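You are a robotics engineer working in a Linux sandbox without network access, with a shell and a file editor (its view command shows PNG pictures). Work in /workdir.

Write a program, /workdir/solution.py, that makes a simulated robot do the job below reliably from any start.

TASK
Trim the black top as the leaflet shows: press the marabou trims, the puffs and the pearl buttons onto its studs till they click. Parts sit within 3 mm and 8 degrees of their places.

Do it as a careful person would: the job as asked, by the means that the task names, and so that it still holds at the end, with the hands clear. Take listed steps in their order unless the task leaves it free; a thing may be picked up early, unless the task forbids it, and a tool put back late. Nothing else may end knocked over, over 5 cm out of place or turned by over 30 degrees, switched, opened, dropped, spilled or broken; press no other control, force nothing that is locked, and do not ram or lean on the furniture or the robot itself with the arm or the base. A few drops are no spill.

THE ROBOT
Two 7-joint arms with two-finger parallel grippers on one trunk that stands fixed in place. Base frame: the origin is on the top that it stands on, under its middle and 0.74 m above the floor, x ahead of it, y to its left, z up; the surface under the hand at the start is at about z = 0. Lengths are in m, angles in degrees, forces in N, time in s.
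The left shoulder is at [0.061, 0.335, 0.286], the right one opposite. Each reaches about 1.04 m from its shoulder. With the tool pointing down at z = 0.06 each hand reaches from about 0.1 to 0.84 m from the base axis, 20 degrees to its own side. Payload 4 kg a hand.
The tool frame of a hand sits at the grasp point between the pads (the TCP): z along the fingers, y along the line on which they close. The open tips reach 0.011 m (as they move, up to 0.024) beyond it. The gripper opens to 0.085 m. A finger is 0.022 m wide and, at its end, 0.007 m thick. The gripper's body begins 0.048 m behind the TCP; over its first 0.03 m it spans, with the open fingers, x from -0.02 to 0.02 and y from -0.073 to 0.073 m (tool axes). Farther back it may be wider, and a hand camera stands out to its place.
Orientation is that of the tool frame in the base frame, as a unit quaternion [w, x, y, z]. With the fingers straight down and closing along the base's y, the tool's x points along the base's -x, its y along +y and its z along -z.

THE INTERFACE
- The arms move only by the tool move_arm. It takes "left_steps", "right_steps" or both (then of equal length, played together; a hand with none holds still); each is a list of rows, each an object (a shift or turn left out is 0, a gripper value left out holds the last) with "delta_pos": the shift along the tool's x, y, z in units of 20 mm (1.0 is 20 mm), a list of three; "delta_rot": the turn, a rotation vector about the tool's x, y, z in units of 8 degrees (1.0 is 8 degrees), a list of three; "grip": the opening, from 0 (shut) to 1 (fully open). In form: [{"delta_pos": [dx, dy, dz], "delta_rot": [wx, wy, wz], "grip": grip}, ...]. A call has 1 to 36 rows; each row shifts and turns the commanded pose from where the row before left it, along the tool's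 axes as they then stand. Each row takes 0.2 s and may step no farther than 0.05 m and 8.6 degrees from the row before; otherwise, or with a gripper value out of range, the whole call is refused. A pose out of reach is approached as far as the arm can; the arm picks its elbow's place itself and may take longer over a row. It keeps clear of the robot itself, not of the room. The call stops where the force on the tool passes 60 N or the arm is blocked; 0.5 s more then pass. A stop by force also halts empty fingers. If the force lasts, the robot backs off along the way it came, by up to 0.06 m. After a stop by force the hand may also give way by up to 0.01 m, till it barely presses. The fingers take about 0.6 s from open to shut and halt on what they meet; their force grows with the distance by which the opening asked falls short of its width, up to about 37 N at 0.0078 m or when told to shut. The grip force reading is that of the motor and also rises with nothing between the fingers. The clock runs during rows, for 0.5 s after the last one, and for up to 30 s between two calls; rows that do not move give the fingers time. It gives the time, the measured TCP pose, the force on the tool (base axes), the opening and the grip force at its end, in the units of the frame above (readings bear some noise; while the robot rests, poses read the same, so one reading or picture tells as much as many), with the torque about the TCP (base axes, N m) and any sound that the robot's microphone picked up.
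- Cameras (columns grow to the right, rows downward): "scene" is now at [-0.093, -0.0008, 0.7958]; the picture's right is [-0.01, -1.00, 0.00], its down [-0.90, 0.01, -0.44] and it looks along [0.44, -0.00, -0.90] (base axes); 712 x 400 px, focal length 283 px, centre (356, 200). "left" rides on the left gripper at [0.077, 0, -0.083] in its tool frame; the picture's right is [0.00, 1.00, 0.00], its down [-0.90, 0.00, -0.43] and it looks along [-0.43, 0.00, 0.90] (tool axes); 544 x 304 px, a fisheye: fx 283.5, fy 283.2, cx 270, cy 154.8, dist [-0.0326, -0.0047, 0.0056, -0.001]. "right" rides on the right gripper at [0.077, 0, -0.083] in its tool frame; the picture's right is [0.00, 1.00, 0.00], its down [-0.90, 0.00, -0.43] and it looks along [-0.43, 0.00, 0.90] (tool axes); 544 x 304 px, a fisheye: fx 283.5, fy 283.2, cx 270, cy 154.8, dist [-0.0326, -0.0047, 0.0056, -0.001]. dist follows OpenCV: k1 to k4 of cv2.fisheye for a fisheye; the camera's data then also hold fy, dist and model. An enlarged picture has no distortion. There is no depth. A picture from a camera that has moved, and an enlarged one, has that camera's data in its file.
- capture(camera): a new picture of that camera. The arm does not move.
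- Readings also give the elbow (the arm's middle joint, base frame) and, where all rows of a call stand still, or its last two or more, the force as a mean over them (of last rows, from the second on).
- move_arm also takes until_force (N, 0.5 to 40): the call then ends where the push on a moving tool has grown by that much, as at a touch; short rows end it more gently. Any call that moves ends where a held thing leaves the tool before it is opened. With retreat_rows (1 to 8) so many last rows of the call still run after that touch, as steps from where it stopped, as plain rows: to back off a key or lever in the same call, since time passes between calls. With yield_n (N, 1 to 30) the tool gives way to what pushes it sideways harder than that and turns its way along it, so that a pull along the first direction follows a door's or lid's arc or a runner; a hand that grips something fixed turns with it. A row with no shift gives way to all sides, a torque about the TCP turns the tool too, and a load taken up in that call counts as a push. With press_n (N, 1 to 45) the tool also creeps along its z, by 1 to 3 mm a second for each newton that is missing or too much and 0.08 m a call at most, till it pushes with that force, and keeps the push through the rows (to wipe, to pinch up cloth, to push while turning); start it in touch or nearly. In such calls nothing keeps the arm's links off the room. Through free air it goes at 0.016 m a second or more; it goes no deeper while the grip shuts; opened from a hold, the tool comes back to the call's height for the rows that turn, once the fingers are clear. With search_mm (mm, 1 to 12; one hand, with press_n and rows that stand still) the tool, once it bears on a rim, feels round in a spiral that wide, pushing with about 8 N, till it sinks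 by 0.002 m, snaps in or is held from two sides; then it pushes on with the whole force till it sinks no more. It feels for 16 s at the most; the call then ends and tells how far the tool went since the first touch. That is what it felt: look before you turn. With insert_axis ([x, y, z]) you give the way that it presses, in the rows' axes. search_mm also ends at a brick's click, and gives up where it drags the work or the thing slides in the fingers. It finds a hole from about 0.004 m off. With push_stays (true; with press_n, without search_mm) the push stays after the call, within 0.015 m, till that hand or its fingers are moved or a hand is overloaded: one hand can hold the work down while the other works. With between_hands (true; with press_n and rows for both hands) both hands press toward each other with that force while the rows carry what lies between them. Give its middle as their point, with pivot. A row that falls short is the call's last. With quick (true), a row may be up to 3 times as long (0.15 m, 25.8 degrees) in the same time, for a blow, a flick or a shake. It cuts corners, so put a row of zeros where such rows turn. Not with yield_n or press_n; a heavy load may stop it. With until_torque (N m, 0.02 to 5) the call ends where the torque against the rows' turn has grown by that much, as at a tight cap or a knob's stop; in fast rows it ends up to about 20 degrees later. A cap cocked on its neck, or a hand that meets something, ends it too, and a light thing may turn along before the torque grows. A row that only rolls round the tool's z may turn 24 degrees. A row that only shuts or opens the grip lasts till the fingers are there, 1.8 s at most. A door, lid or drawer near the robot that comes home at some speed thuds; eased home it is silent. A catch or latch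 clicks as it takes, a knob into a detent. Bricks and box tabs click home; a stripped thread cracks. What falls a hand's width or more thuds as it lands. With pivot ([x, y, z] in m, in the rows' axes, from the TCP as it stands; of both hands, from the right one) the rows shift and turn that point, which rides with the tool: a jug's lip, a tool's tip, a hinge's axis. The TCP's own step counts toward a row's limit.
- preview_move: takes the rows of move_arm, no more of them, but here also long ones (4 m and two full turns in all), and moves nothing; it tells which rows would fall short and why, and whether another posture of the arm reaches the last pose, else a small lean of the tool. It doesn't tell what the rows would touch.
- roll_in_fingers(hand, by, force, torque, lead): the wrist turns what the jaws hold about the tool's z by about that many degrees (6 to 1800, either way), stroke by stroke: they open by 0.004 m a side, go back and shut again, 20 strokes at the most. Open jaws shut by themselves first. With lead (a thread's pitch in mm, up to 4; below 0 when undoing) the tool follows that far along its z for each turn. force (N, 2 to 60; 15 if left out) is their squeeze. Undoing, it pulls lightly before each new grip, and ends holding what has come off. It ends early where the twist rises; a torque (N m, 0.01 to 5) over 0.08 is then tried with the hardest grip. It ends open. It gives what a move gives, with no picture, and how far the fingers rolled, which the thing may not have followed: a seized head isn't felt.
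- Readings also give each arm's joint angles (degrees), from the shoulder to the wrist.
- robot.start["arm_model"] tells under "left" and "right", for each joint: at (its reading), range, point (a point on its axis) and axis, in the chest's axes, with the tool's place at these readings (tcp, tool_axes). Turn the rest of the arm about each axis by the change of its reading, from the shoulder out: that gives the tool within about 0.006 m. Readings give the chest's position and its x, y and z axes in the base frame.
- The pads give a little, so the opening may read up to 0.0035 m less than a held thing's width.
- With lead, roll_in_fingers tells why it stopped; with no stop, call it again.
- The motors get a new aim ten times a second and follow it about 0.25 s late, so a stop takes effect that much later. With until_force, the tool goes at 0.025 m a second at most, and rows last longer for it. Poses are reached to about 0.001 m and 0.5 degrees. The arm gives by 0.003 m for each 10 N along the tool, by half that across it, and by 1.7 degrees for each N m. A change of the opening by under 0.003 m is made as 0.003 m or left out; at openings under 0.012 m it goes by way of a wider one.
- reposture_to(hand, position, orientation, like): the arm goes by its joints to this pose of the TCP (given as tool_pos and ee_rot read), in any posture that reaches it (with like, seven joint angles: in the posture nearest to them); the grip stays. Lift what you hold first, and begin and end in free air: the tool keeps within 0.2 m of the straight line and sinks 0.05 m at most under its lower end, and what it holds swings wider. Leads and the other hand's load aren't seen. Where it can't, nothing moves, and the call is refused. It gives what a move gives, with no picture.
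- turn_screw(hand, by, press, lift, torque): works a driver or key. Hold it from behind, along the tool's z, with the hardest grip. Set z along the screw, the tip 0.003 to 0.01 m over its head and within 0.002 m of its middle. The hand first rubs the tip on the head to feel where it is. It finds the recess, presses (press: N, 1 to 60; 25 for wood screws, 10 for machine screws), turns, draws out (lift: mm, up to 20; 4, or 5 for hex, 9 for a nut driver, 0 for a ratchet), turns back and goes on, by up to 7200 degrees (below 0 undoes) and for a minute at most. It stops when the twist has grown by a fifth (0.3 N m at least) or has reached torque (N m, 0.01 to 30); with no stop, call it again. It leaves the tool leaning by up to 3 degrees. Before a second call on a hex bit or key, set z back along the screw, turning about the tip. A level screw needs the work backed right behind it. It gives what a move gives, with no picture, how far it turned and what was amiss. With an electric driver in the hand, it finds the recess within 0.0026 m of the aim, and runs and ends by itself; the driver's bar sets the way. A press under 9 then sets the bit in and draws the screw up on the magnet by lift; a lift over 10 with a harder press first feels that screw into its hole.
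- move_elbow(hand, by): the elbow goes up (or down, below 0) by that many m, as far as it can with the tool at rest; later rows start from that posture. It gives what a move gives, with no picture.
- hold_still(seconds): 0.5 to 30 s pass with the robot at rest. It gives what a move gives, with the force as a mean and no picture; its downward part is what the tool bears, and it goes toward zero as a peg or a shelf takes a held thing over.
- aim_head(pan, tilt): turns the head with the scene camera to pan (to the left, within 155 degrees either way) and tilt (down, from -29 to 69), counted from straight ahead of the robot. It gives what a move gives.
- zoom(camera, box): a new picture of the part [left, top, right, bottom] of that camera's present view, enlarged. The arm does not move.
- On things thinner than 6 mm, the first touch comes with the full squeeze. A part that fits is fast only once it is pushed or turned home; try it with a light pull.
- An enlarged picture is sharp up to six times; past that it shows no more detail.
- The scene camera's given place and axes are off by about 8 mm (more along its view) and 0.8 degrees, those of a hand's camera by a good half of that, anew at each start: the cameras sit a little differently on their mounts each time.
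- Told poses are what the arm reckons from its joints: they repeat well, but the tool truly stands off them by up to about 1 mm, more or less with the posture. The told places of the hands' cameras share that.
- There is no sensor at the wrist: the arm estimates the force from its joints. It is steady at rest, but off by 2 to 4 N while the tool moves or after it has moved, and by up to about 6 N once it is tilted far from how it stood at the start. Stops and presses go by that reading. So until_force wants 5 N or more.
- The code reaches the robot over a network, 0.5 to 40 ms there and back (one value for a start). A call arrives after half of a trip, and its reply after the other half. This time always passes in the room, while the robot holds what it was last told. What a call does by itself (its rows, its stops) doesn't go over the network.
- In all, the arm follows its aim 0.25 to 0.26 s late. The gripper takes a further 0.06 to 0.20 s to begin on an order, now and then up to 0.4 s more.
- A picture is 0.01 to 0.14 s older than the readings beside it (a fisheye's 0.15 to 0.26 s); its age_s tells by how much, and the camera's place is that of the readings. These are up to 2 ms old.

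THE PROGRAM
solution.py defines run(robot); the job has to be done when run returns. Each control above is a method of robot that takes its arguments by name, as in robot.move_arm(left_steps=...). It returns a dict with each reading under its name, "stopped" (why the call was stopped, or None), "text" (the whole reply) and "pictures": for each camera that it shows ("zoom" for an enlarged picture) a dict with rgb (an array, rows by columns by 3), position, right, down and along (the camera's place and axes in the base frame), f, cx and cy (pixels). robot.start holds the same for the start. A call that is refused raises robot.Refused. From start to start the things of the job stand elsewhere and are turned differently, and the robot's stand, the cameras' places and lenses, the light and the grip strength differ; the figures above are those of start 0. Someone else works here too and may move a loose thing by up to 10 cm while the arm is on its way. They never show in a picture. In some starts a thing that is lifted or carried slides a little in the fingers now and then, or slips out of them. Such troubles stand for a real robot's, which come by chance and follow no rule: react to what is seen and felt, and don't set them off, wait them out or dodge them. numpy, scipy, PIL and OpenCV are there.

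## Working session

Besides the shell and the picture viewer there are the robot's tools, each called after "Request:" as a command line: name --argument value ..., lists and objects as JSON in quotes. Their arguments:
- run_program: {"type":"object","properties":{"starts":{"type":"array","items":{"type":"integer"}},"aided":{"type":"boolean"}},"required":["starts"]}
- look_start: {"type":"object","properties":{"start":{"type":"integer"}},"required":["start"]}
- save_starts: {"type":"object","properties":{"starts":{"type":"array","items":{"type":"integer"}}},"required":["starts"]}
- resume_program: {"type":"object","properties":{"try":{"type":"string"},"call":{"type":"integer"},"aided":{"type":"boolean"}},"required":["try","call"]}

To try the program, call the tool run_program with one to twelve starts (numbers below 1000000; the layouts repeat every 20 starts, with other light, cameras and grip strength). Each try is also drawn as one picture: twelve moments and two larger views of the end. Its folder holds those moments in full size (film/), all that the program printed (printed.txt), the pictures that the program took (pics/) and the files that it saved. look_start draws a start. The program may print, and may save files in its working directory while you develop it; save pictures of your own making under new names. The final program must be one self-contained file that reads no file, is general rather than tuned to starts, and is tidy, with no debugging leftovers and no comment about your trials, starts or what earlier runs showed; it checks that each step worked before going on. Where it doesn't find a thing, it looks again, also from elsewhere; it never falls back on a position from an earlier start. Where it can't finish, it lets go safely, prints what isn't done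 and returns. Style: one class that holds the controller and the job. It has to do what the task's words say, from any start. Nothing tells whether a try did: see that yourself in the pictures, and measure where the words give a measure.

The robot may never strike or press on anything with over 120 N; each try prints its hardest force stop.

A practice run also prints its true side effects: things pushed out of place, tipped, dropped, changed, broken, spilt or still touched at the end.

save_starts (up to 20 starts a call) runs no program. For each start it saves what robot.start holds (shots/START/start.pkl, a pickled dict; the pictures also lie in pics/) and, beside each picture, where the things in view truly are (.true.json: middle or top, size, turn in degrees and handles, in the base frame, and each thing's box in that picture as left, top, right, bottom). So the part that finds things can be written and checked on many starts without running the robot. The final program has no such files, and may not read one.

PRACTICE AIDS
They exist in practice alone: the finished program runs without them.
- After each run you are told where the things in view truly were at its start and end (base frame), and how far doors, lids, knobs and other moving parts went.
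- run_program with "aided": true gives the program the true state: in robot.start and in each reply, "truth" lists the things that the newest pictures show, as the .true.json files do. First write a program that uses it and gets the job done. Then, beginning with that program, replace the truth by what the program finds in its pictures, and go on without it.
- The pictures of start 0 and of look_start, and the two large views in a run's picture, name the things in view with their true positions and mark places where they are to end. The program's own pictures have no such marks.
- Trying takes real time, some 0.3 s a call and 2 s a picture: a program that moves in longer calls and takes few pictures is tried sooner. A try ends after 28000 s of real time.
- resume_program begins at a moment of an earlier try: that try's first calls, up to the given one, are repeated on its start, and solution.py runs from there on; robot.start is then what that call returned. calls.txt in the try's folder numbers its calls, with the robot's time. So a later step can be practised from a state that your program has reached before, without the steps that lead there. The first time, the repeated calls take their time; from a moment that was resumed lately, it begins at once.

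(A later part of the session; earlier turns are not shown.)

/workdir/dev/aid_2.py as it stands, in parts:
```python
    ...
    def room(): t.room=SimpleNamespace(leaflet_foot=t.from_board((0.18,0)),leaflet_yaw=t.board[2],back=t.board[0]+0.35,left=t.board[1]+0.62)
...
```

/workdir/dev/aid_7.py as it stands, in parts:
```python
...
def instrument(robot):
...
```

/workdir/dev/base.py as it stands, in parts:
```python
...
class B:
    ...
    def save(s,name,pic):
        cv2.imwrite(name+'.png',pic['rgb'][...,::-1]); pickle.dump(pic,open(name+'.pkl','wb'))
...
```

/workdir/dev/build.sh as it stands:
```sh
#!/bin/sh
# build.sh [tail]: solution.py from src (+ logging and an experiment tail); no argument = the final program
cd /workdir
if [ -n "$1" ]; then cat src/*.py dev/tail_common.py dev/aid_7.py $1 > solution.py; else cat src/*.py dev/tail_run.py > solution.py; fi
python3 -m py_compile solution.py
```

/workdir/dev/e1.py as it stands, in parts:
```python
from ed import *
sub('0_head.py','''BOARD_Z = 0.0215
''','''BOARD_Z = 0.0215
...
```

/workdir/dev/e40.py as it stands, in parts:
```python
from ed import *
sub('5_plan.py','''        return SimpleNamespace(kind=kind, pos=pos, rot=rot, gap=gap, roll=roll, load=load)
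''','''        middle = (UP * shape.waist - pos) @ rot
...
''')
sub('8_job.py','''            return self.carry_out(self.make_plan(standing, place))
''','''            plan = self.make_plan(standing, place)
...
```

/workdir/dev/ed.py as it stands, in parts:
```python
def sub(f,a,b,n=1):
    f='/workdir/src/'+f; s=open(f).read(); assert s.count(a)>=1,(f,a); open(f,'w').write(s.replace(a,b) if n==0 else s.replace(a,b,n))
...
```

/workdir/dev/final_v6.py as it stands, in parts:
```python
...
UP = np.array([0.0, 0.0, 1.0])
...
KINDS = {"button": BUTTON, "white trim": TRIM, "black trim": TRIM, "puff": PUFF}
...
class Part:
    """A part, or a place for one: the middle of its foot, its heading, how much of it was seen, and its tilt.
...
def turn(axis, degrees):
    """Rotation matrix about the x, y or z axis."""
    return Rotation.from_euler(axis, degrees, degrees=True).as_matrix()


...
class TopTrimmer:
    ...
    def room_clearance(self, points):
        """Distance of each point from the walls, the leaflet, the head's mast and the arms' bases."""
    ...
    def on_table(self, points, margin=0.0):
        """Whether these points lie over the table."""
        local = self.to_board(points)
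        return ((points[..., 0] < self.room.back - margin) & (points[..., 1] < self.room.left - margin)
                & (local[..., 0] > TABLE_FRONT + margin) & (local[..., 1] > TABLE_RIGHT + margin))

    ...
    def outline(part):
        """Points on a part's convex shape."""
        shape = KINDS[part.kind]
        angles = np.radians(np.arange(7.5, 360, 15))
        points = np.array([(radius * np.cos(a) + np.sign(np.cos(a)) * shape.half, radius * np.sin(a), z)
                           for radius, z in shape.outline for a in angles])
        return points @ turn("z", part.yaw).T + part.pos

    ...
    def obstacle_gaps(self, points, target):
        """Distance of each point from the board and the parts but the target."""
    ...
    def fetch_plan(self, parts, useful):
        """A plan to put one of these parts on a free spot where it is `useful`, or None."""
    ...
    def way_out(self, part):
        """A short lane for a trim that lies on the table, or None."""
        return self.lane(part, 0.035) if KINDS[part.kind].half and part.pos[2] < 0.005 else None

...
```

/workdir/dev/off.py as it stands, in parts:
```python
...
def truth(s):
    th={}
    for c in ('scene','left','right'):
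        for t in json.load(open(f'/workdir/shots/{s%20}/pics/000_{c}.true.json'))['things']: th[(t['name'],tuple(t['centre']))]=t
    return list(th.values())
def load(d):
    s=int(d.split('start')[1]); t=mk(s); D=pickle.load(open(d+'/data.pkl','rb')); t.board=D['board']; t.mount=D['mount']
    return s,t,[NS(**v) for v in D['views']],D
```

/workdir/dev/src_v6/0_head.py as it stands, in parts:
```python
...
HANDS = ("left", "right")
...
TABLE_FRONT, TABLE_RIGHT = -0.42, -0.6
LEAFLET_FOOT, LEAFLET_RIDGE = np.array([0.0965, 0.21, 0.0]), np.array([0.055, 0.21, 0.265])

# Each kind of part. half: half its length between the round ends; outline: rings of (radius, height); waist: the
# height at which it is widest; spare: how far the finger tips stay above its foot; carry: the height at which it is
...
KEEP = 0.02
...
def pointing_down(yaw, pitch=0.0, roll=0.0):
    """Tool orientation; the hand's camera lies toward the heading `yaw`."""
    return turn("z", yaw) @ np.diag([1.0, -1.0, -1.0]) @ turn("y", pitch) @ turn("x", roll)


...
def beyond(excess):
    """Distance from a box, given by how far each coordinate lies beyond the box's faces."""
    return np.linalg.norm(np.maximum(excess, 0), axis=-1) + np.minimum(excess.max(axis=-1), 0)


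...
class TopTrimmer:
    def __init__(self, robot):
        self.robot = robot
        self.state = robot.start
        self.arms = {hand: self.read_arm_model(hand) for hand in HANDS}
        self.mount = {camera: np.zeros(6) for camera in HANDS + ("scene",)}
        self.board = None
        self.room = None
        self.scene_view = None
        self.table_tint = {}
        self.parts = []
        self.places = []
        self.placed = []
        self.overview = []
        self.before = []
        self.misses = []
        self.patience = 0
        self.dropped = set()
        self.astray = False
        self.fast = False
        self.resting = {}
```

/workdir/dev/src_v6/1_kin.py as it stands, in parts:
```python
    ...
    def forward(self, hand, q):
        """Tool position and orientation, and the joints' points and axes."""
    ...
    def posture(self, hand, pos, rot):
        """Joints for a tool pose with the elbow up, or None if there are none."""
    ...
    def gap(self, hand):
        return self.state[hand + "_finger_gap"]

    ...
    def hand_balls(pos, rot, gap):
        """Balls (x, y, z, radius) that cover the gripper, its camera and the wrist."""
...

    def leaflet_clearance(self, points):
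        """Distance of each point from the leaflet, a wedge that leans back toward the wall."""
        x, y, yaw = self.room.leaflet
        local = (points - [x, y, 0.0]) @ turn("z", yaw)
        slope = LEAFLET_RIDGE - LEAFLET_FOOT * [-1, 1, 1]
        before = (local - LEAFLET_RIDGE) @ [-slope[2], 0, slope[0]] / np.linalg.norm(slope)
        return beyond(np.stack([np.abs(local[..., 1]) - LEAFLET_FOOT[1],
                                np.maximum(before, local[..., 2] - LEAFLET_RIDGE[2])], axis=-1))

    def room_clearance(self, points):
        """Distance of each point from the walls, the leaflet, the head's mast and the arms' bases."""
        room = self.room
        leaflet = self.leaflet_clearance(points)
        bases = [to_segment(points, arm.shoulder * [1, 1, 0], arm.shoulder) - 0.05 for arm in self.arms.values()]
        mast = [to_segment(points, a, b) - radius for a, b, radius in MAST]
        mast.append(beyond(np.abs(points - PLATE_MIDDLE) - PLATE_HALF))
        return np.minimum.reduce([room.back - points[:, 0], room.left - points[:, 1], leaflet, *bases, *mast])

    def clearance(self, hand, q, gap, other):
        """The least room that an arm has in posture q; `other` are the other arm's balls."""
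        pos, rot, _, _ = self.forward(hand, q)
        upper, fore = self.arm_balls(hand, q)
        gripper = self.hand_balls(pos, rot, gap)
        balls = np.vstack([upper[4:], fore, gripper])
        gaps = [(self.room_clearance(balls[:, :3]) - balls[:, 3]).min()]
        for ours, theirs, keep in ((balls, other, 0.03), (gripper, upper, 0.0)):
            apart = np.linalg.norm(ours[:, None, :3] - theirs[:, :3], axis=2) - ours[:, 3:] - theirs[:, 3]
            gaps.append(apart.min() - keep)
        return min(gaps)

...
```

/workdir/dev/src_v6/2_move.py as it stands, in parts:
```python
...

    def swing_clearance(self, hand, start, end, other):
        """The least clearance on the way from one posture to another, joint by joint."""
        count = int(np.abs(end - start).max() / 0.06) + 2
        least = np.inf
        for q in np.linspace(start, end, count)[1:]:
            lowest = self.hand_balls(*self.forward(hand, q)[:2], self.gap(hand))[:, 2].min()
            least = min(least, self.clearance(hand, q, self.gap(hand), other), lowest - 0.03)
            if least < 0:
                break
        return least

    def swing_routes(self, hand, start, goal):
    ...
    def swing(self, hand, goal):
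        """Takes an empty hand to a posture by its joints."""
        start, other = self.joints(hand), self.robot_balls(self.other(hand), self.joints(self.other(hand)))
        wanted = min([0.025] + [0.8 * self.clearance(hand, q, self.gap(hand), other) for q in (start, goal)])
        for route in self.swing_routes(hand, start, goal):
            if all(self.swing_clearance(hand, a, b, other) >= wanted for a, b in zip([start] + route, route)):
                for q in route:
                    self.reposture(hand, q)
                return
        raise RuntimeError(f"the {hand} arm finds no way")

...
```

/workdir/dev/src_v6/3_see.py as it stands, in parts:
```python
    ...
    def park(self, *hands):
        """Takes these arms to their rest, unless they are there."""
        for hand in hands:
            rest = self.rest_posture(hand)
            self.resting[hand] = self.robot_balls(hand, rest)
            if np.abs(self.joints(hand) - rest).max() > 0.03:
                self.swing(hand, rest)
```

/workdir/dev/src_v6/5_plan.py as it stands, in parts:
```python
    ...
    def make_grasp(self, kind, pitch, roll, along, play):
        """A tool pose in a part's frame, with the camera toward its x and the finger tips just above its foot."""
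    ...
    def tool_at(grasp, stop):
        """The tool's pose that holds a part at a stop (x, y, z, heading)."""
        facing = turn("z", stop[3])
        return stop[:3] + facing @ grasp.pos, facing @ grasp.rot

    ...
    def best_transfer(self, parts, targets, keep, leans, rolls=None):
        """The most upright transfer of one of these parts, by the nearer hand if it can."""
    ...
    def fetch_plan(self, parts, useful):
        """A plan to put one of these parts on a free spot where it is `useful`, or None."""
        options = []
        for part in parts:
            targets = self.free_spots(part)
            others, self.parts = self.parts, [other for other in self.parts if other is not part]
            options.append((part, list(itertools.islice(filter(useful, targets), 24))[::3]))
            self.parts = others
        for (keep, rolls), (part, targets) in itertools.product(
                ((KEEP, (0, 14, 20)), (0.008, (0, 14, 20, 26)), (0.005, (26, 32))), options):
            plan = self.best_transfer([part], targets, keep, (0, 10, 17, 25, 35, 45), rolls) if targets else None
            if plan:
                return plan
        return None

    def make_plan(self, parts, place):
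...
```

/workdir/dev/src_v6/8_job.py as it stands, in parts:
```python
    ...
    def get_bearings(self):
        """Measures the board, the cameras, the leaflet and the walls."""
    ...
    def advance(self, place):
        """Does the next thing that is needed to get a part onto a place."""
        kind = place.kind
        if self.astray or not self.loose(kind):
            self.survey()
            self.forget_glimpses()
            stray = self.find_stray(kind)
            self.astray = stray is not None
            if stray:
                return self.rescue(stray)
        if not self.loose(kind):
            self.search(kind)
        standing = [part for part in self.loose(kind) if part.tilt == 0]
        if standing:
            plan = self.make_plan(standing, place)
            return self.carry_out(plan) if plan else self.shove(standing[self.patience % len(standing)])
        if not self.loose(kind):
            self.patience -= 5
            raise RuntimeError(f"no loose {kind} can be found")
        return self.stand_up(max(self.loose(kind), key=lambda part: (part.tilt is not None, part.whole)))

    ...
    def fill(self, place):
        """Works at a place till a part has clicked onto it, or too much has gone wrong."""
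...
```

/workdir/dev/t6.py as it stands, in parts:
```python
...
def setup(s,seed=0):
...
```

```bash
cd /workdir/dev; cat off.py aid_7.py aid_8.py tail_common.py tail_run.py; cat sum2.py; ls ../runs/037_start102 ../runs/035_start40
```

```text
import sys,pickle,json,glob,numpy as np,cv2,importlib
from types import SimpleNamespace as NS
src=''.join(open(f).read() for f in sorted(glob.glob('/workdir/src/*.py')))
S=NS(); g={'__name__':__name__}; exec(compile(src,'src','exec'),g); globals().update({k:v for k,v in g.items() if not k.startswith('__')})
np.set_printoptions(precision=4,suppress=True,linewidth=170)
def mk(s): return TopTrimmer(NS(start=pickle.load(open(f'/workdir/shots/{s%20}/start.pkl','rb')),Refused=ValueError))
def truth(s):
    th={}
    for c in ('scene','left','right'):
        for t in json.load(open(f'/workdir/shots/{s%20}/pics/000_{c}.true.json'))['things']: th[(t['name'],tuple(t['centre']))]=t
    return list(th.values())
def load(d):
    s=int(d.split('start')[1]); t=mk(s); D=pickle.load(open(d+'/data.pkl','rb')); t.board=D['board']; t.mount=D['mount']
    return s,t,[NS(**v) for v in D['views']],D
import traceback
def instrument(robot):
    t=TopTrimmer(robot); np.set_printoptions(precision=4,suppress=True,linewidth=200)
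    log=[]; ol=t.look; oc=t.call; oz=robot.zoom; last={}
    class R:
        def __getattr__(s,k): return getattr(robot,k)
        def zoom(s,**a): r=oz(**a); last['truth']=r.get('truth'); return r
    t.robot=R(); t.log=log; t.last=last
    def look(c,w=None):
        v=ol(c,w); log.append(dict(vars(v),truth=last.get('truth'),t=t.state['t'],parts=[dict(vars(p)) for p in t.parts],placed=[dict(vars(p)) for p in t.placed]))
        if c in HANDS:
            p,R_=t.pose(c)
            for x in last.get('truth') or []:
                d=R_.T@(np.array(x['centre'])-p)
                if np.linalg.norm(d)<0.06 and 'top' not in x['name'][-4:]: print(f"      #{len(log)-1} truth {x['name'][-6:]} {x['centre']} in tool {(d*1000).round()} yaw {x['yaw']} tilt {x['tilt']} z {x['foot_top_z']}")
        return v
    def call(k,**a):
        r=oc(k,**a); extra=[l[:150] for l in r['text'].split('\n') if not any(l.startswith(k) for k in('left','right','t:','chest','head','stops so','heard: snap','pictures')) and 'force on the tool changed' not in l and l.strip()]
        if extra and k!='reposture_to' or r['stopped'] and 'changed' not in r['stopped']: print('      !',k,r['t'],extra)
        return r
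    t.look=look; t.call=call
    def wrap_(name,before=None,after=None):
        f=getattr(t,name)
        def g(*a,**k):
            if before: before(*a,**k)
            r=f(*a,**k)
            if after: after(r,*a,**k)
            return r
        setattr(t,name,g)
    def ang(g): return Rotation.from_matrix(pointing_down(0).T@g.rot).as_euler('YXZ',degrees=True).round()[:2]
    wrap_('carry_out',lambda P: t.note(f"plan: #{len(log)} {P.part.kind} {P.part.pos} yaw {P.part.yaw:.0f} tilt {P.part.tilt} -> {P.target.pos} {'PLACE' if P.target in t.places else 'spot'} {P.hand} {ang(P.grasp)} along {P.grasp.pos[0]:.3f} keep {P.keep}"))
    wrap_("turn_over",lambda P: t.note(f"turn: #{len(log)} {P.part.kind} {P.part.pos} yaw {P.part.yaw:.0f} tilt {P.part.tilt} swing {P.swing} {P.hand} {ang(P.grasp)}"))
    wrap_('press',None,lambda r,h,f,**o: t.note(f"press {f} {o or ''}: {t.pose(h)[0]} F {t.state[h+'_wrist_force']} gap {t.gap(h)} fast {t.fast} {[l[7:30] for l in t.state['text'].splitlines() if l.startswith('heard')]}"))
    wrap_("held_ends",None,lambda r,v,p: t.note(f"ends {(r*1000).round(1)}"))
    wrap_('sight_studs',None,lambda r,h,p: t.note(f"studs {((r-p.pos)*1000).round(1)}"))
    wrap_('seat',None,lambda r,h,g,s: t.note(f"seat {g.kind} {r} off {((t.pose(h)[0]-t.tool_at(g,s)[0])*1000).round(1)}"))
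    wrap_('move',None,lambda r,h,p,R,step=0,**o: o.get('until_force') and r and t.note(f"touch {((t.pose(h)[0]-p)*1000).round(1)} F {t.state[h+'_wrist_force']}"))
    wrap_('match_shape',None,lambda r,k,g,l: len(l)==1 and setattr(t,'score',r[0]))
    wrap_('tamp',lambda *a: t.note('TAMP'))
    wrap_('find_stray',None,lambda r,k: t.note(f"stray #{len(log)} {k} score {getattr(t,'score',0):.2f} {r}"))
    wrap_('search',lambda k: t.note(f"search #{len(log)} {k}"))
    t.wrap_=wrap_
    on=t.note
    def note(x):
        on(x)
        if isinstance(x,Exception) and not isinstance(x,RuntimeError): print('CRASH',traceback.format_exc())
    t.note=note
    wrap_('touch_top',None,lambda r,h,s,R: t.note(f"TOP {r*1000:.1f}"))
    wrap_('grip',None,lambda r,h,*a: t.note(f"grip {r} gap {t.gap(h)} force {t.state[h+'_grip_force']}"))
    def save():
        pickle.dump(dict(views=log,board=t.board,mount=t.mount,room=vars(t.room) if t.room else None),open('data.pkl','wb'))
        print(' '*2450+'.')
    t.save=save
    return t
def run(robot):
    t=instrument(robot)
    try: t.work()
    except Exception: print(traceback.format_exc())
    t.save()

import pickle
def dsave(name,pic,**k):
    cv2.imwrite(name+'.png',pic['rgb'][...,::-1]); pickle.dump({**pic,**k},open(name+'.pkl','wb'))
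def js(t,h,tag=''):
    L=t.state; print(tag,L[h+'_tool_pos'],'F',L[h+'_wrist_force'],'T',L[h+'_ft_torque'],'gap',L[h+'_finger_gap'],'t',L['t'],[l[:60] for l in L['text'].split('\n') if not any(l.startswith(k) for k in('left','right','t:','chest','head','stops so'))])
def tr(r,name,near):
    for t in r.get('truth',[]):
        if name in t['name'] and np.linalg.norm(np.array(t['centre'][:2])-near[:2])<0.05: print('   truth',t['centre'],t['yaw'],t['tilt'],t['foot_top_z'])


def run(robot):
    TopTrimmer(robot).work()
# compact event list
import sys,glob,re
for s in sys.argv[2:]:
    d=glob.glob(f'/workdir/runs/{sys.argv[1]}_start{s}')[0]; print('##',s); last=None; n=0
    for l in open(d+'/printed.txt').read().split('\n'):
        if not l.strip() or re.search(r'truth|\] press|\] studs|\] touch|\] ends|fitted|since the first touch|grip None|seat .* True|slipped out|^ +\.$',l): continue
        l=re.sub(r'np.float64\((-?\d+)[.\d]*\)',r'\1',l); l=re.sub(r"Part\(kind='.*?', pos=array\((.*?)\), (yaw=-?\d+).*",r'\1 \2',l)
        l=re.sub(r'(\d\.\d{3})\d',r'\1',l); l=re.sub(r' +',' ',l).replace('[ ','[').replace(' 0. ]',']').replace(' keep 0.02','').replace(' along 0.000','').replace('trim','t').replace(' [0. 0.]','').replace('plan: ','').replace(' s]',']')
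        l=re.sub(r'board \[.*','',l); l=re.sub(r'-> \[.*?\] PLACE','PLACE',l); l=re.sub(r'^\[(\d+)\.\d',r'[\1',l)
        key=re.sub(r'^\[.*?\]|#\d+','',l)
        if key==last: n+=1; continue
        if n: print(f'   x{n+1}')
        n=0; last=key
        print(l[:150],end=' ' if 'TOP' in l else '\n')
../runs/035_start40:
calls.txt
data.pkl
film
film.png
pics
printed.txt
solution.py

../runs/037_start102:
calls.txt
film
film.png
pics
printed.txt
solution.py
```

```bash
cd /workdir/dev; cat > t42.py <<'E'
# actual moves by "someone else": jumps of a part in the logged truth while no hand held it
from off import *
for f in sorted(glob.glob('/workdir/runs/0[123][0-9]_start*/data.pkl')):
    run=int(f.split('/')[-2][:3])
    if run not in (11,13,19,25,29): continue
    D=pickle.load(open(f,'rb')); s=int(f.split('start')[1].split('/')[0]); T=truth(s)
    L=[x for x in T if 'leaf' in x['name']][0]['centre']
    first={}; seen=set()
    for v in D['views']:
        for x in v.get('truth') or []:
            n=x['name']; c=np.array(x['centre'])
            if 'leaf' in n or n.endswith('top') or c[2]>.018: continue
            k=n[-6:]
            if v['t']<90: first.setdefault(k,[]).append((c,x['yaw'])); continue
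            if k not in first: continue
            known=first[k]+[(np.array(p['pos'])+[0,0,.01],0) for p in v.get('parts',[]) if 0]
            d=min(known,key=lambda a:np.linalg.norm((a[0]-c)[:2])); m=np.linalg.norm((d[0]-c)[:2])
            key=(k,round(c[0],2),round(c[1],2))
            if .01<m<.105 and key not in seen and x['tilt']<3:
                seen.add(key); print(f.split('/')[-2],round(v['t']),k,d[0][:2],c[:2],'moved',round(m,3),'turn',round(x['yaw']-d[1]),'wall',round(L[0]+.1-c[0],3),'leaf',round(abs(c[1]-L[1])-.21,3))
E
python3 t42.py
```

```text
011_start1 108 button [ 0.353 -0.134] [ 0.404 -0.136] moved 0.051 turn -187 wall 0.333 leaf 0.155
011_start1 329 u trim [0.655 0.481] [0.635 0.495] moved 0.024 turn 0 wall 0.102 leaf 0.056
011_start1 329 u puff [0.572 0.545] [0.55  0.561] moved 0.027 turn 4 wall 0.187 leaf 0.122
011_start11 226 u trim [0.405 0.44 ] [0.396 0.382] moved 0.059 turn -2 wall 0.343 leaf 0.172
011_start11 483 u trim [ 0.627 -0.249] [ 0.608 -0.258] moved 0.021 turn 0 wall 0.131 leaf 0.048
011_start11 502 u trim [ 0.627 -0.249] [ 0.57 -0.28] moved 0.065 turn 1 wall 0.169 leaf 0.07
011_start11 619 u puff [0.292 0.247] [0.337 0.27 ] moved 0.051 turn 87 wall 0.402 leaf 0.06
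013_start1 345 u trim [0.488 0.612] [0.457 0.558] moved 0.062 turn 267 wall 0.28 leaf 0.119
013_start1 471 u trim [0.488 0.612] [0.46  0.554] moved 0.064 turn 266 wall 0.277 leaf 0.115
013_start11 224 u trim [0.405 0.44 ] [0.493 0.456] moved 0.089 turn -1 wall 0.246 leaf 0.246
013_start11 413 u trim [ 0.627 -0.249] [ 0.632 -0.237] moved 0.013 turn 1 wall 0.107 leaf 0.027
013_start11 428 u trim [ 0.627 -0.249] [ 0.634 -0.233] moved 0.017 turn 9 wall 0.105 leaf 0.023
013_start11 499 u puff [0.292 0.247] [0.339 0.27 ] moved 0.052 turn 88 wall 0.4 leaf 0.06
013_start12 120 button [ 0.408 -0.348] [ 0.353 -0.371] moved 0.06 turn 3 wall 0.39 leaf 0.165
013_start14 131 button [ 0.156 -0.296] [ 0.172 -0.364] moved 0.07 turn -70 wall 0.523 leaf 0.186
013_start14 378 u trim [ 0.399 -0.261] [ 0.345 -0.251] moved 0.055 turn 181 wall 0.35 leaf 0.073
013_start3 583 u trim [ 0.346 -0.343] [ 0.316 -0.326] moved 0.034 turn 147 wall 0.323 leaf 0.12
013_start3 600 u trim [ 0.346 -0.343] [ 0.315 -0.325] moved 0.036 turn 147 wall 0.324 leaf 0.119
019_start0 199 button [ 0.354 -0.411] [ 0.397 -0.419] moved 0.044 turn -188 wall 0.297 leaf 0.109
019_start1 442 u trim [0.488 0.612] [0.446 0.558] moved 0.068 turn 87 wall 0.291 leaf 0.119
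019_start11 548 u trim [ 0.416 -0.403] [ 0.486 -0.36 ] moved 0.082 turn 103 wall 0.253 leaf 0.15
019_start11 681 u trim [ 0.291 -0.337] [ 0.365 -0.321] moved 0.076 turn 181 wall 0.374 leaf 0.111
019_start11 776 u puff [0.292 0.247] [0.37  0.279] moved 0.084 turn 87 wall 0.369 leaf 0.069
019_start12 380 u trim [0.348 0.388] [0.368 0.397] moved 0.022 turn 286 wall 0.375 leaf 0.183
019_start12 701 u puff [0.683 0.26 ] [0.678 0.27 ] moved 0.011 turn 11 wall 0.065 leaf 0.056
019_start3 632 u trim [ 0.346 -0.343] [ 0.345 -0.323] moved 0.02 turn 147 wall 0.294 leaf 0.117
019_start9 686 u trim [0.533 0.338] [0.439 0.324] moved 0.095 turn -7 wall 0.305 leaf 0.114
025_start16 133 u trim [ 0.615 -0.306] [ 0.59  -0.386] moved 0.084 turn 3 wall 0.104 leaf 0.176
025_start16 330 u trim [0.374 0.338] [0.356 0.319] moved 0.026 turn -300 wall 0.338 leaf 0.109
025_start16 350 u trim [0.541 0.423] [0.477 0.399] moved 0.068 turn 55 wall 0.217 leaf 0.189
025_start16 561 u trim [ 0.615 -0.306] [ 0.59  -0.385] moved 0.083 turn 3 wall 0.104 leaf 0.175
025_start3 239 button [ 0.451 -0.343] [ 0.427 -0.32 ] moved 0.033 turn 65 wall 0.212 leaf 0.114
025_start3 511 u trim [0.416 0.33 ] [0.347 0.32 ] moved 0.07 turn 58 wall 0.292 leaf 0.106
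025_start3 594 u trim [ 0.346 -0.343] [ 0.416 -0.312] moved 0.077 turn 31 wall 0.223 leaf 0.106
025_start6 720 u trim [ 0.304 -0.341] [ 0.364 -0.309] moved 0.068 turn -126 wall 0.373 leaf 0.1
029_start20 248 u trim [0.488 0.183] [0.455 0.276] moved 0.099 turn 0 wall 0.239 leaf 0.166
029_start20 272 u trim [0.488 0.183] [0.454 0.277] moved 0.1 turn 1 wall 0.24 leaf 0.167
029_start21 409 u trim [0.488 0.612] [0.488 0.522] moved 0.09 turn -3 wall 0.249 leaf 0.083
029_start25 1438 u trim [0.427 0.262] [0.436 0.219] moved 0.044 turn 302 wall 0.262 leaf 0.111
029_start25 1618 u trim [ 0.366 -0.405] [ 0.316 -0.419] moved 0.052 turn -40 wall 0.382 leaf 0.107
029_start25 1624 u trim [ 0.366 -0.405] [ 0.314 -0.42 ] moved 0.054 turn -40 wall 0.384 leaf 0.108
029_start28 286 u trim [0.417 0.305] [0.378 0.307] moved 0.039 turn -3 wall 0.358 leaf 0.134
029_start30 260 u trim [0.45  0.479] [0.42  0.525] moved 0.055 turn 1 wall 0.324 leaf 0.315
029_start30 475 u trim [ 0.591 -0.268] [ 0.528 -0.32 ] moved 0.082 turn 0 wall 0.216 leaf 0.11
029_start33 127 button [ 0.322 -0.301] [ 0.371 -0.322] moved 0.053 turn -259 wall 0.323 leaf 0.162
029_start33 310 u trim [0.315 0.379] [0.362 0.371] moved 0.048 turn 85 wall 0.332 leaf 0.111
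029_start33 480 u trim [ 0.381 -0.388] [ 0.357 -0.313] moved 0.079 turn 64 wall 0.337 leaf 0.153
029_start34 377 u trim [0.359 0.504] [0.316 0.489] moved 0.046 turn 95 wall 0.379 leaf 0.247
029_start34 524 u trim [ 0.399 -0.261] [ 0.394 -0.231] moved 0.03 turn 181 wall 0.301 leaf 0.053
029_start34 530 u trim [ 0.399 -0.261] [ 0.395 -0.231] moved 0.03 turn 181 wall 0.3 leaf 0.053
029_start35 142 button [ 0.507 -0.29 ] [ 0.501 -0.276] moved 0.015 turn 225 wall 0.24 leaf 0.06
029_start37 328 u trim [0.3   0.282] [0.354 0.309] moved 0.06 turn -43 wall 0.336 leaf 0.161
029_start37 335 u trim [0.3   0.282] [0.355 0.308] moved 0.061 turn -43 wall 0.335 leaf 0.16
029_start38 498 u puff [0.53  0.359] [0.525 0.401] moved 0.042 turn -10 wall 0.169 leaf 0.091
```

```bash
cd /workdir/dev
cat > t43.py <<'E'
# Monte Carlo: a part is pushed 4-10 cm; can it still be fetched?
from t6 import *
def cases(s,n=12):
    t=setup(s); r=np.random.default_rng(s); out=[]; tot=0
    for i,p in enumerate(t.parts):
        for _ in range(n):
            for _ in range(50):
                a=r.uniform(0,6.283); q=Part(p.kind,p.pos+r.uniform(.04,.1)*np.array([np.cos(a),np.sin(a),0]),p.yaw)
                if t.on_table(t.outline(q),.003).all() and clear(t,q,p)>.005: break
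            else: continue
            tot+=1
            if clear(t,q,p)<.035 or min(np.linalg.norm((q.pos-a_.shoulder)[:2]) for a_ in t.arms.values())<.17 or np.linalg.norm(q.pos)<.17: out.append((s,i,q.pos,q.yaw))
    return out,tot
def clear(t,q,p):
    sh=KINDS[q.kind]; spine=q.pos+UP*sh.waist+np.linspace(-1,1,7)[:,None]*turn('z',q.yaw)[:,0]*sh.half
    return np.minimum(t.obstacle_gaps(spine,p),t.room_clearance(spine)).min()-sh.radius
def one(c):
    s,i,pos,yaw=c; t=setup(s); p=t.parts[i]; p.pos,p.yaw=pos,yaw; t0=time.time()
    P=t.fetch_plan([p],lambda q:True); x,y,_=t.room.leaflet
    sh=KINDS[p.kind]; spine=p.pos+UP*sh.waist+np.linspace(-1,1,7)[:,None]*turn('z',p.yaw)[:,0]*sh.half
    return dict(c=c,kind=p.kind,ok=bool(P),keep=P and P.keep,shove=not P and bool(t.way_out(p)),time=time.time()-t0,wall=t.room.back-pos[0],side=abs(pos[1]-y)-.21,left=t.room.left-pos[1],
      obst=t.obstacle_gaps(spine,p).min()-sh.radius,room=t.room_clearance(spine).min()-sh.radius,base=min(np.linalg.norm((pos-a.shoulder)[:2]) for a in t.arms.values()))
def show(r): return f"s{r['c'][0]} {r['kind']} {r['c'][2][:2].round(3)} yaw {r['c'][3]:.0f} wall {r['wall']:.3f} side {r['side']:.3f} left {r['left']:.3f} obst {r['obst']:.3f} room {r['room']:.3f} base {r['base']:.3f} shove {r['shove']} {r['time']:.0f}s"
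if __name__=='__main__':
    with Pool(2) as pool:
        C=pool.map(cases,range(20)); tot=sum(c[1] for c in C); C=[x for c in C for x in c[0]]; print(tot,len(C),flush=True)
        R=pool.map(one,C,chunksize=4)
    pickle.dump((tot,R),open('/workdir/dev/mc.pkl','wb'))
    F=[r for r in R if not r['ok']]; print('fail',len(F),'of',tot,'shovable',sum(r['shove'] for r in F))
E
OMP_NUM_THREADS=1 OPENBLAS_NUM_THREADS=1 timeout 3000 python3 t43.py
```

```text
2640 1392
fail 1 of 2640 shovable 0
```

```bash
cd /workdir/dev; cat > t44.py <<'E'
from t43 import *
import collections
tot,R=pickle.load(open('mc.pkl','rb'))
print(collections.Counter((r['kind'],r['keep']) for r in R))
for r in R:
    if not r['ok'] or r['keep']<.006: print(r['keep'],show(r))
print(np.percentile([r['time'] for r in R],[50,90,99,100]))
E
python3 t44.py | cut -c1-170 | head -70
```

```text
Counter({('button', 0.02): 369, ('black trim', 0.02): 368, ('white trim', 0.02): 351, ('puff', 0.02): 254, ('button', 0.008): 18, ('black trim', 0.008): 12, ('white trim'
None s1 white trim [0.62  0.459] yaw 0 wall 0.124 side 0.020 left 0.385 obst 0.053 room 0.008 base 0.575 shove False 3s
0.005 s2 button [ 0.632 -0.183] yaw 0 wall 0.062 side 0.023 left 0.877 obst 0.090 room 0.013 base 0.590 shove False 5s
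0.005 s2 button [ 0.674 -0.336] yaw 0 wall 0.020 side 0.176 left 1.030 obst 0.109 room 0.010 base 0.614 shove False 5s
0.005 s7 black trim [ 0.616 -0.351] yaw 96 wall 0.028 side 0.134 left 0.995 obst 0.186 room 0.012 base 0.557 shove False 3s
0.005 s14 button [ 0.088 -0.268] yaw 0 wall 0.606 side 0.090 left 0.962 obst 0.130 room 0.009 base 0.069 shove False 9s
[ 0.2737  1.085   7.1046 21.7562]
```

```bash
cd /workdir/dev; cat ed.py; python3 - <<'E'
from ed import *
E
cat > e50.py <<'E'
from ed import *
sub('0_head.py','''np.array([0.055, 0.21, 0.265])
''','''np.array([0.055, 0.21, 0.265])
LEAFLET_GUSSET = 0.135
''')
sub('1_kin.py','''    def leaflet_clearance(self, points):
        """Distance of each point from the leaflet, a wedge that leans back toward the wall."""
''','''    def leaflet_clearance(self, points, hollow):
        """Distance of each point from the leaflet: a wedge, or if `hollow` its leaning plate and its gussets alone."""
''')
sub('1_kin.py','''        return beyond(np.stack([np.abs(local[..., 1]) - LEAFLET_FOOT[1],
                                np.maximum(before, local[..., 2] - LEAFLET_RIDGE[2])], axis=-1))

    def room_clearance(self, points):''','''        across, wedge = np.abs(local[..., 1]), np.maximum(before, local[..., 2] - LEAFLET_RIDGE[2])
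        if not hollow:
            return beyond(np.stack([across - LEAFLET_FOOT[1], wedge], axis=-1))
        plate = np.stack([across - LEAFLET_FOOT[1], np.maximum(wedge, -before - 0.025)], axis=-1)
        return np.minimum(beyond(plate), beyond(np.stack([across - LEAFLET_GUSSET, wedge], axis=-1)))

    def room_clearance(self, points, hollow=False):''')
sub('1_kin.py','leaflet = self.leaflet_clearance(points)','leaflet = self.leaflet_clearance(points, hollow)')
sub('1_kin.py','gaps = [(self.room_clearance(balls[:, :3]) - balls[:, 3]).min()]','gaps = [(self.room_clearance(balls[:, :3], self.reaching_behind) - balls[:, 3]).min()]')
sub('0_head.py','''        self.astray = False
''','''        self.astray = False
        self.reaching_behind = False
''')
sub('5_plan.py','''        """A plan to put one of these parts on a free spot where it is `useful`, or None."""
''','''        """A plan to put one of these parts on a free spot where it is `useful`, or None.

        Ever tighter ways are tried; in the last ones the hand may reach in behind the leaflet's plate.
        """
''')
sub('5_plan.py','''        for (keep, rolls), (part, targets) in itertools.product(
                ((KEEP, (0, 14, 20)), (0.008, (0, 14, 20, 26)), (0.005, (26, 32))), options):
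            plan = self.best_transfer([part], targets, keep, (0, 10, 17, 25, 35, 45), rolls) if targets else None
            if plan:
                return plan
        return None
''','''        ways = ((KEEP, (0, 14, 20), False), (0.008, (0, 14, 20, 26), False), (0.005, (26, 32), False),
                (0.01, (0, 14, 26), True), (0.004, (0, 14, 20, 26, 32), True))
        for (keep, rolls, behind), (part, targets) in itertools.product(ways, options):
            self.reaching_behind = behind
            plan = self.best_transfer([part], targets, keep, (0, 10, 17, 25, 35, 45), rolls) if targets else None
            if plan:
                return plan
        self.reaching_behind = False
        return None
''')
sub('8_job.py','''        kind = place.kind
        if self.astray or''','''        kind, self.reaching_behind = place.kind, False
        if self.astray or''')
sub('2_move.py','''    def swing_clearance(self, hand, start, end, other):
        """The least clearance on the way from one posture to another, joint by joint."""
        count = int(np.abs(end - start).max() / 0.06) + 2
        least = np.inf
        for q in np.linspace(start, end, count)[1:]:
            lowest = self.hand_balls(*self.forward(hand, q)[:2], self.gap(hand))[:, 2].min()
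            least = min(least, self.clearance(hand, q, self.gap(hand), other), lowest - 0.03)
            if least < 0:
                break
        return least
''','''    def swing_is_clear(self, hand, start, end, other, keep):
        """Whether an arm has `keep` to spare on the way from one posture to another, joint by joint."""
        count = int(np.abs(end - start).max() / 0.06) + 2
        for q in np.linspace(start, end, count)[1:]:
            lowest = self.hand_balls(*self.forward(hand, q)[:2], self.gap(hand))[:, 2].min()
            if min(self.clearance(hand, q, self.gap(hand), other), lowest - 0.03) < keep:
                return False
        return True
''')
sub('2_move.py','''        wanted = min([0.025] + [0.8''','''        keep = min([0.025] + [0.8''')
sub('2_move.py','''if all(self.swing_clearance(hand, a, b, other) >= wanted for a, b in zip([start] + route, route)):''','''if all(self.swing_is_clear(hand, a, b, other, keep) for a, b in zip([start] + route, route)):''')
E
python3 e50.py; grep -n "swing_clearance" ../src/*; grep -n "swing_clearance" *.py | grep -v final | head
cat > t45.py <<'E'
from t6 import *
def one(a):
    s,kind,side,dx,dy,yaw=a; t=setup(s); t.parts=[]; x,y,_=t.room.leaflet
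    p=Part(kind,np.array([t.room.back-dx,y+side*(.21+dy),0]),yaw); t.parts=[p]
    P=t.fetch_plan([p],lambda q:True)
    if not P: return '   --   '
    e=Rotation.from_matrix(pointing_down(0).T@P.grasp.rot).as_euler('YXZ',degrees=True).round().astype(int)
    return f"{'H' if t.reaching_behind else ' '}{P.keep*1000:<2.0f}/{e[0]:3d} "
if __name__=='__main__':
  with Pool(2) as pool:
    for kind,DX,DY in (('button',(.012,.018,.025,.043,.06,.09,.13),(.011,.015,.02,.028,.04)),('puff',(.018,.025,.043,.06,.09),(.018,.025,.035))):
        R=pool.map(one,[(2,kind,-1,dx,dy,0) for dx in DX for dy in DY]); print(kind,DY)
        for i,dx in enumerate(DX): print(f'{dx:.3f}',*R[i*len(DY):(i+1)*len(DY)])
E
OMP_NUM_THREADS=1 OPENBLAS_NUM_THREADS=1 python3 t45.py
```

```text
def sub(f,a,b,n=1):
    f='/workdir/src/'+f; s=open(f).read(); assert s.count(a)>=1,(f,a); open(f,'w').write(s.replace(a,b) if n==0 else s.replace(a,b,n))
def cut(f,a,b,new=''):
    f='/workdir/src/'+f; s=open(f).read(); i=s.index(a); j=s.index(b,i) if b else len(s); open(f,'w').write(s[:i]+new+s[j:])
e50.py:52:sub('2_move.py','''    def swing_clearance(self, hand, start, end, other):
e50.py:72:sub('2_move.py','''if all(self.swing_clearance(hand, a, b, other) >= wanted for a, b in zip([start] + route, route)):''','''if all(self.swing_is_clear(hand, a, b, other, keep) for a, b in zip([start] + route, route)):''')
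button (0.011, 0.015, 0.02, 0.028, 0.04)
0.012    --       --       --       --       --   
0.018    --       --       --       --       --   
0.025    --       --       --       --    H4 / 45 
0.043    --       --       --    H4 /-45   8 / 35 
0.060 H4 /-45  H4 /-45  H4 /-35   5 /-35   8 /-25 
0.090 H10/-45  H10/-35   5 /-10   8 /-10   20/-10 
0.130    --    H4 /-17   5 /-10   8 /-10   20/-10 
puff (0.018, 0.025, 0.035)
0.018    --       --       --   
0.025    --       --       --   
0.043 H4 /-45  H4 /-45   8 /-45 
0.060 H4 /-45   8 /-45   8 /-25 
0.090  8 /-17   8 /-10   20/-17 
```

```bash
cd /workdir/dev; cat > t46.py <<'E'
from t6 import *
t=setup(2); t.parts=[]; x,y,_=t.room.leaflet; print(t.room); t.reaching_behind=True
for dx,dy in ((.025,.028),(.043,.028),(.043,.015)):
  p=Part('button',np.array([t.room.back-dx,y-.21-dy,0])); t.parts=[p]; print('==',dx,dy)
  for lean in (25,35,45,55):
    for s in (1,-1):
      g=t.make_grasp('button',s*lean,0,0,.008); out=[]
      for yaw in range(0,360,5):
        pos,rot=t.tool_at(g,np.r_[p.pos,yaw]); b=t.hand_balls(pos,rot,g.gap); c=t.room_clearance(b[:,:3],True)-b[:,3]
        q=t.posture('right',pos,rot)
        out.append((round(c.min()*1000),yaw,((b[c.argmin(),:3]-pos)@rot*1000).round().tolist(),q is not None))
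      print(s*lean,g.firm,sorted(out)[-2:])
E
python3 t46.py
```

```text
namespace(leaflet=array([0.594, 0.05 , 0.   ]), back=0.694, left=0.6940000000000001)
== 0.025 0.028
25 True [(-23, 55, [7.0, 55.0, -50.0], True), (-22, 50, [83.0, -0.0, -97.0], True)]
-25 True [(3, 195, [-0.0, 0.0, -130.0], False), (5, 200, [-7.0, -18.0, 20.0], False)]
35 True [(-7, 40, [83.0, 0.0, -97.0], True), (-7, 45, [83.0, 0.0, -97.0], True)]
-35 True [(5, 200, [-0.0, 46.0, -72.0], False), (7, 195, [-7.0, -18.0, 20.0], False)]
45 True [(4, 35, [7.0, 18.0, 20.0], True), (5, 30, [7.0, 18.0, 20.0], True)]
-45 True [(4, 215, [-7.0, -18.0, 20.0], True), (5, 210, [-7.0, -18.0, 20.0], False)]
55 True [(5, 35, [7.0, 18.0, 20.0], True), (6, 30, [7.0, 18.0, 20.0], True)]
-55 True [(5, 215, [-7.0, -18.0, 20.0], False), (6, 210, [-7.0, -18.0, 20.0], False)]
== 0.043 0.028
25 True [(-5, 55, [7.0, 55.0, -50.0], True), (-4, 50, [83.0, -0.0, -97.0], True)]
-25 True [(1, 195, [0.0, 46.0, -72.0], False), (1, 225, [-0.0, 46.0, -72.0], True)]
35 True [(7, 50, [7.0, 55.0, -50.0], True), (9, 45, [-0.0, -46.0, -72.0], True)]
-35 True [(7, 230, [-7.0, -55.0, -50.0], True), (9, 225, [0.0, 46.0, -72.0], True)]
45 True [(11, 45, [7.0, -55.0, -50.0], True), (13, 50, [7.0, 40.0, -20.0], True)]
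-45 True [(11, 225, [-7.0, 55.0, -50.0], True), (13, 230, [-7.0, -40.0, -20.0], True)]
55 True [(15, 45, [7.0, -55.0, -50.0], True), (17, 50, [7.0, 40.0, -20.0], True)]
-55 True [(15, 225, [-7.0, 55.0, -50.0], True), (17, 230, [-7.0, -40.0, -20.0], True)]
== 0.043 0.015
25 True [(-7, 50, [50.0, -22.0, -160.0], True), (-5, 55, [7.0, 55.0, -50.0], True)]
-25 True [(-5, 235, [-7.0, -55.0, -50.0], True), (-4, 205, [-0.0, 46.0, -72.0], False)]
35 True [(2, 50, [0.0, -46.0, -72.0], True), (2, 55, [7.0, 55.0, -50.0], True)]
-35 True [(2, 230, [0.0, 46.0, -72.0], True), (2, 235, [-7.0, -55.0, -50.0], True)]
45 True [(6, 50, [7.0, -55.0, -50.0], True), (8, 55, [7.0, 55.0, -50.0], True)]
-45 True [(6, 230, [-7.0, 55.0, -50.0], True), (8, 235, [-7.0, -55.0, -50.0], True)]
55 True [(10, 50, [7.0, -55.0, -50.0], True), (13, 55, [7.0, 40.0, -20.0], True)]
-55 True [(10, 230, [-7.0, 55.0, -50.0], True), (13, 235, [-7.0, -40.0, -20.0], True)]
```

```bash
cd /workdir; sh dev/build.sh dev/aid_8.py; echo built
```

```text
built
```

Request:
run_program --starts '[102]' --aided true

```text
start 102: the program ran to its end; ended at 642 s after 401 calls; force stops 0; side effects: none; picture: runs/038_start102/film.png
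truly, at the start (base frame, m): marabou trim middle [0.24, 0.378, 0.01], turned -116.0 degrees; marabou trim middle [0.332, 0.501, 0.01], turned 68.0 degrees; marabou trim middle [0.495, 0.446, 0.01], turned 119.0 degrees; marabou trim middle [0.537, -0.253, 0.01], turned -74.0 degrees; marabou trim middle [0.322, -0.278, 0.01], turned 96.0 degrees; marabou trim middle [0.396, -0.409, 0.01], turned 86.0 degrees; marabou puff middle [0.348, 0.381, 0.014], turned -78.0 degrees; marabou puff middle [0.374, 0.316, 0.014], turned 22.0 degrees; pearl button middle [0.458, -0.221, 0.007], turned 171.0 degrees; pearl button middle [0.269, -0.361, 0.007], turned -156.0 degrees; pearl button middle [0.648, -0.262, 0.007], turned -36.0 degrees; trimming leaflet middle [0.594, 0.05, 0.133], turned -90.0 degrees
truly, at the end (base frame, m): marabou trim middle [0.39, 0.167, 0.032], turned -90.0 degrees; marabou trim middle [0.39, 0.05, 0.032], turned 89.0 degrees; marabou trim middle [0.39, -0.067, 0.032], turned 90.0 degrees; marabou trim middle [0.207, 0.167, 0.032], turned 90.0 degrees; marabou trim middle [0.207, -0.067, 0.032], turned -90.0 degrees; marabou trim middle [0.207, 0.05, 0.032], turned 90.0 degrees; marabou puff middle [0.455, -0.045, 0.037], turned -77.0 degrees; marabou puff middle [0.455, 0.145, 0.037], turned 22.0 degrees; pearl button middle [0.34, 0.05, 0.029], turned 172.0 degrees; pearl button middle [0.297, 0.05, 0.029], turned -156.0 degrees; pearl button middle [0.254, 0.05, 0.029], turned -37.0 degrees
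 -1. ]
All parts have clicked onto their studs.
                                                                                                                                                                                                                                                                                                                                                                                                                                                                                                                                                                                                                                                                                                                                                                                                                                                                                                                                                                                                                                                                                                                                                                                                                                                                                                                                                                                                                                                                                                                                                                                                                                                                                                                                                                                                                                                                                                                                                                                                                                                                                                                                                                                                                                                                                                                                                                                                                                                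                                                                                                  .
```

```bash
cd /workdir; python3 dev/sum2.py 038 102 | head -30; grep -n "truth button" runs/038_start102/printed.txt | head -20 | cut -c1-150
```

```text
## 102
[77] #15 button [0.458 -0.222] yaw 0 tilt 0.0 PLACE right
[117] #22 button [0.267 -0.361] yaw 0 tilt 0.0 PLACE right [10. 0.] along -0.002
[162] #29 button [0.646 -0.263] yaw 0 tilt 0.0 PLACE right [-10. 0.] along 0.002
 ! move_arm 186.3 ['stopped in row 30 (right hand): the held thing left the tool; the commanded pose is now the measured one']
[195] stray #38 button score 1.00 [0.298, -0.080, 0.023] yaw=0
[195] #38 button [0.298 -0.080 0.021] yaw 0 tilt None -> [0.396 -0.231] spot right
[241] the button lies upright
[241] #42 button [0.402 -0.232] yaw 0 tilt 0 PLACE right
[282] #49 white t [0.497 0.445] yaw 118 tilt 0.0 PLACE left
[324] #56 white t [0.333 0.500] yaw 69 tilt 0.0 PLACE left
[381] #63 white t [0.241 0.377] yaw 65 tilt 0.0 PLACE left [17. 0.] along -0.003
[426] #71 black t [0.538 -0.255] yaw 106 tilt 0.0 PLACE right
[475] #79 black t [0.395 -0.410] yaw 86 tilt 0.0 PLACE right
[520] #87 black t [0.322 -0.279] yaw 95 tilt 0.0 PLACE right
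[564] #95 puff [0.349 0.379] yaw 0 tilt 0.0 PLACE left
[606] #102 puff [0.375 0.314] yaw 0 tilt 0.0 PLACE left
All parts have clicked onto their studs.
4:      #16 truth button [0.458, -0.221, 0.007] in tool [ 0.  1. 18.] yaw 171.0 tilt 0 z [0.0, 0.013]
7:      #17 truth button [0.457, -0.221, 0.007] in tool [ 0. -0. 18.] yaw 172.0 tilt 0 z [0.0, 0.013]
9:      #18 truth button [0.341, 0.049, 0.054] in tool [-0. -1. 19.] yaw 171.0 tilt 0 z [0.048, 0.061]
18:      #23 truth button [0.269, -0.361, 0.007] in tool [-2.  1. 20.] yaw -156.0 tilt 0 z [0.0, 0.013]
21:      #24 truth button [0.268, -0.361, 0.007] in tool [-2.  0. 21.] yaw -156.0 tilt 0 z [0.0, 0.013]
23:      #25 truth button [0.297, 0.05, 0.055] in tool [-1.  0. 21.] yaw -156.0 tilt 1 z [0.048, 0.061]
32:      #30 truth button [0.648, -0.262, 0.007] in tool [ 1.  1. 20.] yaw -36.0 tilt 0 z [0.0, 0.013]
35:      #31 truth button [0.648, -0.262, 0.007] in tool [ 1.  1. 20.] yaw -36.0 tilt 0 z [0.0, 0.013]
47:      #43 truth button [0.403, -0.232, 0.007] in tool [-0. -0. 19.] yaw -37.0 tilt 0 z [0.0, 0.013]
50:      #44 truth button [0.403, -0.232, 0.007] in tool [-0. -0. 19.] yaw -37.0 tilt 0 z [0.0, 0.013]
52:      #45 truth button [0.254, 0.049, 0.054] in tool [-0. -0. 19.] yaw -37.0 tilt 0 z [0.047, 0.06]
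128:      #83 truth button [0.254, 0.05, 0.029] in tool [ 1. 23. 44.] yaw -37.0 tilt 0 z [0.023, 0.036]
```

```bash
cd /workdir; awk 'NR>=95 && NR<=125' runs/037_start102/calls.txt | cut -c1-110; cat > dev/aid_13.py <<'E'
def run(robot):
    print('keys', [k for k in robot.start if 'left' not in k and 'right' not in k], list(robot.start.get('pictures', {})))
    t=instrument(robot)
    try:
        t.get_bearings()
        t.placed=t.places[:2]
        t.fill(t.places[2])
        t.park(*HANDS)
        print(len(t.placed))
    except Exception: print(traceback.format_exc())
    t.save()
E
sh dev/build.sh dev/aid_13.py; sed -n 1,200p src/3_see.py | grep -n "robot.start" 
```

```text
95 176.8 s move_arm
96 177.9 s move_arm
97 178.9 s hold_still
98 178.9 s zoom
99 187.4 s reposture_to
100 187.4 s zoom
101 187.5 s zoom
102 187.5 s zoom
103 214.2 s reposture_to
104 214.2 s zoom
105 214.2 s zoom
106 214.2 s zoom
107 241.4 s reposture_to
108 241.4 s zoom
109 241.5 s zoom
110 241.5 s zoom
111 267.8 s reposture_to
112 267.8 s zoom
113 267.8 s zoom
114 267.8 s zoom
115 293.9 s reposture_to
116 293.9 s zoom
117 294.0 s zoom
118 294.0 s zoom
119 321.2 s reposture_to
120 321.2 s zoom
121 321.2 s zoom
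122 321.2 s zoom
123 348.8 s reposture_to
124 348.8 s zoom
125 348.8 s zoom
19:        lens = self.robot.start["pictures"][camera]
147:        view = self.make_view("scene", self.robot.start["pictures"]["scene"])
```

```bash
cd /workdir; cat > dev/aid_13.py <<'E'
def run(robot):
    print('keys', [k for k in robot.start if 'left' not in k and 'right' not in k], list(robot.start.get('pictures', {})))
    pics={c: robot.capture(camera=c)['pictures'][c] for c in ('scene','left','right')}
    robot.start['pictures']=pics
    t=instrument(robot)
    try:
        t.get_bearings()
        t.placed=t.places[:2]
        t.fill(t.places[2])
        t.park(*HANDS)
        print(len(t.placed))
    except Exception: print(traceback.format_exc())
    t.save()
E
sh dev/build.sh dev/aid_13.py
```

```text
(no output)
```

Request:
resume_program --try "037_start102" --call 99 --aided true

```text
start 102: the program ran to its end; ended at 553 s after 160 calls; force stops 0; side effects: none; picture: runs/039_start102/film.png
truly, at the start (base frame, m): marabou trim middle [0.24, 0.378, 0.01], turned -116.0 degrees; marabou trim middle [0.332, 0.501, 0.01], turned 68.0 degrees; marabou trim middle [0.495, 0.446, 0.01], turned 119.0 degrees; marabou trim middle [0.537, -0.253, 0.01], turned -74.0 degrees; marabou trim middle [0.322, -0.278, 0.01], turned 96.0 degrees; marabou trim middle [0.396, -0.409, 0.01], turned 86.0 degrees; marabou puff middle [0.348, 0.381, 0.014], turned -78.0 degrees; marabou puff middle [0.374, 0.316, 0.014], turned 22.0 degrees; pearl button middle [0.458, -0.221, 0.007], turned 171.0 degrees; pearl button middle [0.269, -0.361, 0.007], turned -156.0 degrees; pearl button middle [0.648, -0.262, 0.007], turned -36.0 degrees; trimming leaflet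 middle [0.594, 0.05, 0.133], turned -90.0 degrees
truly, at the end (base frame, m): marabou trim middle [0.24, 0.378, 0.01], turned -116.0 degrees; marabou trim middle [0.332, 0.501, 0.01], turned 68.0 degrees; marabou trim middle [0.495, 0.446, 0.01], turned 119.0 degrees; marabou trim middle [0.537, -0.253, 0.01], turned -74.0 degrees; marabou trim middle [0.322, -0.278, 0.01], turned 96.0 degrees; marabou trim middle [0.396, -0.409, 0.01], turned 86.0 degrees; marabou puff middle [0.348, 0.381, 0.014], turned -78.0 degrees; marabou puff middle [0.374, 0.316, 0.014], turned 22.0 degrees; pearl button middle [0.34, 0.05, 0.029], turned 173.0 degrees; pearl button middle [0.297, 0.05, 0.029], turned -156.0 degrees; pearl button middle [0.254, 0.05, 0.029], turned -47.0 degrees
44.3 s] seat button True off [-0.1 -0.7 -0.7]
3
                                                                                                                                                                                                                                                                                                                                                                                                                                                                                                                                                                                                                                                                                                                                                                                                                                                                                                                                                                                                                                                                                                                                                                                                                                                                                                                                                                                                                                                                                                                                                                                                                          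                                                                                                                                                                                                                                                                                                                                                                                                                                                                                                                                                                                                                                                                                                                                                                                                                                                                                                                        .
```

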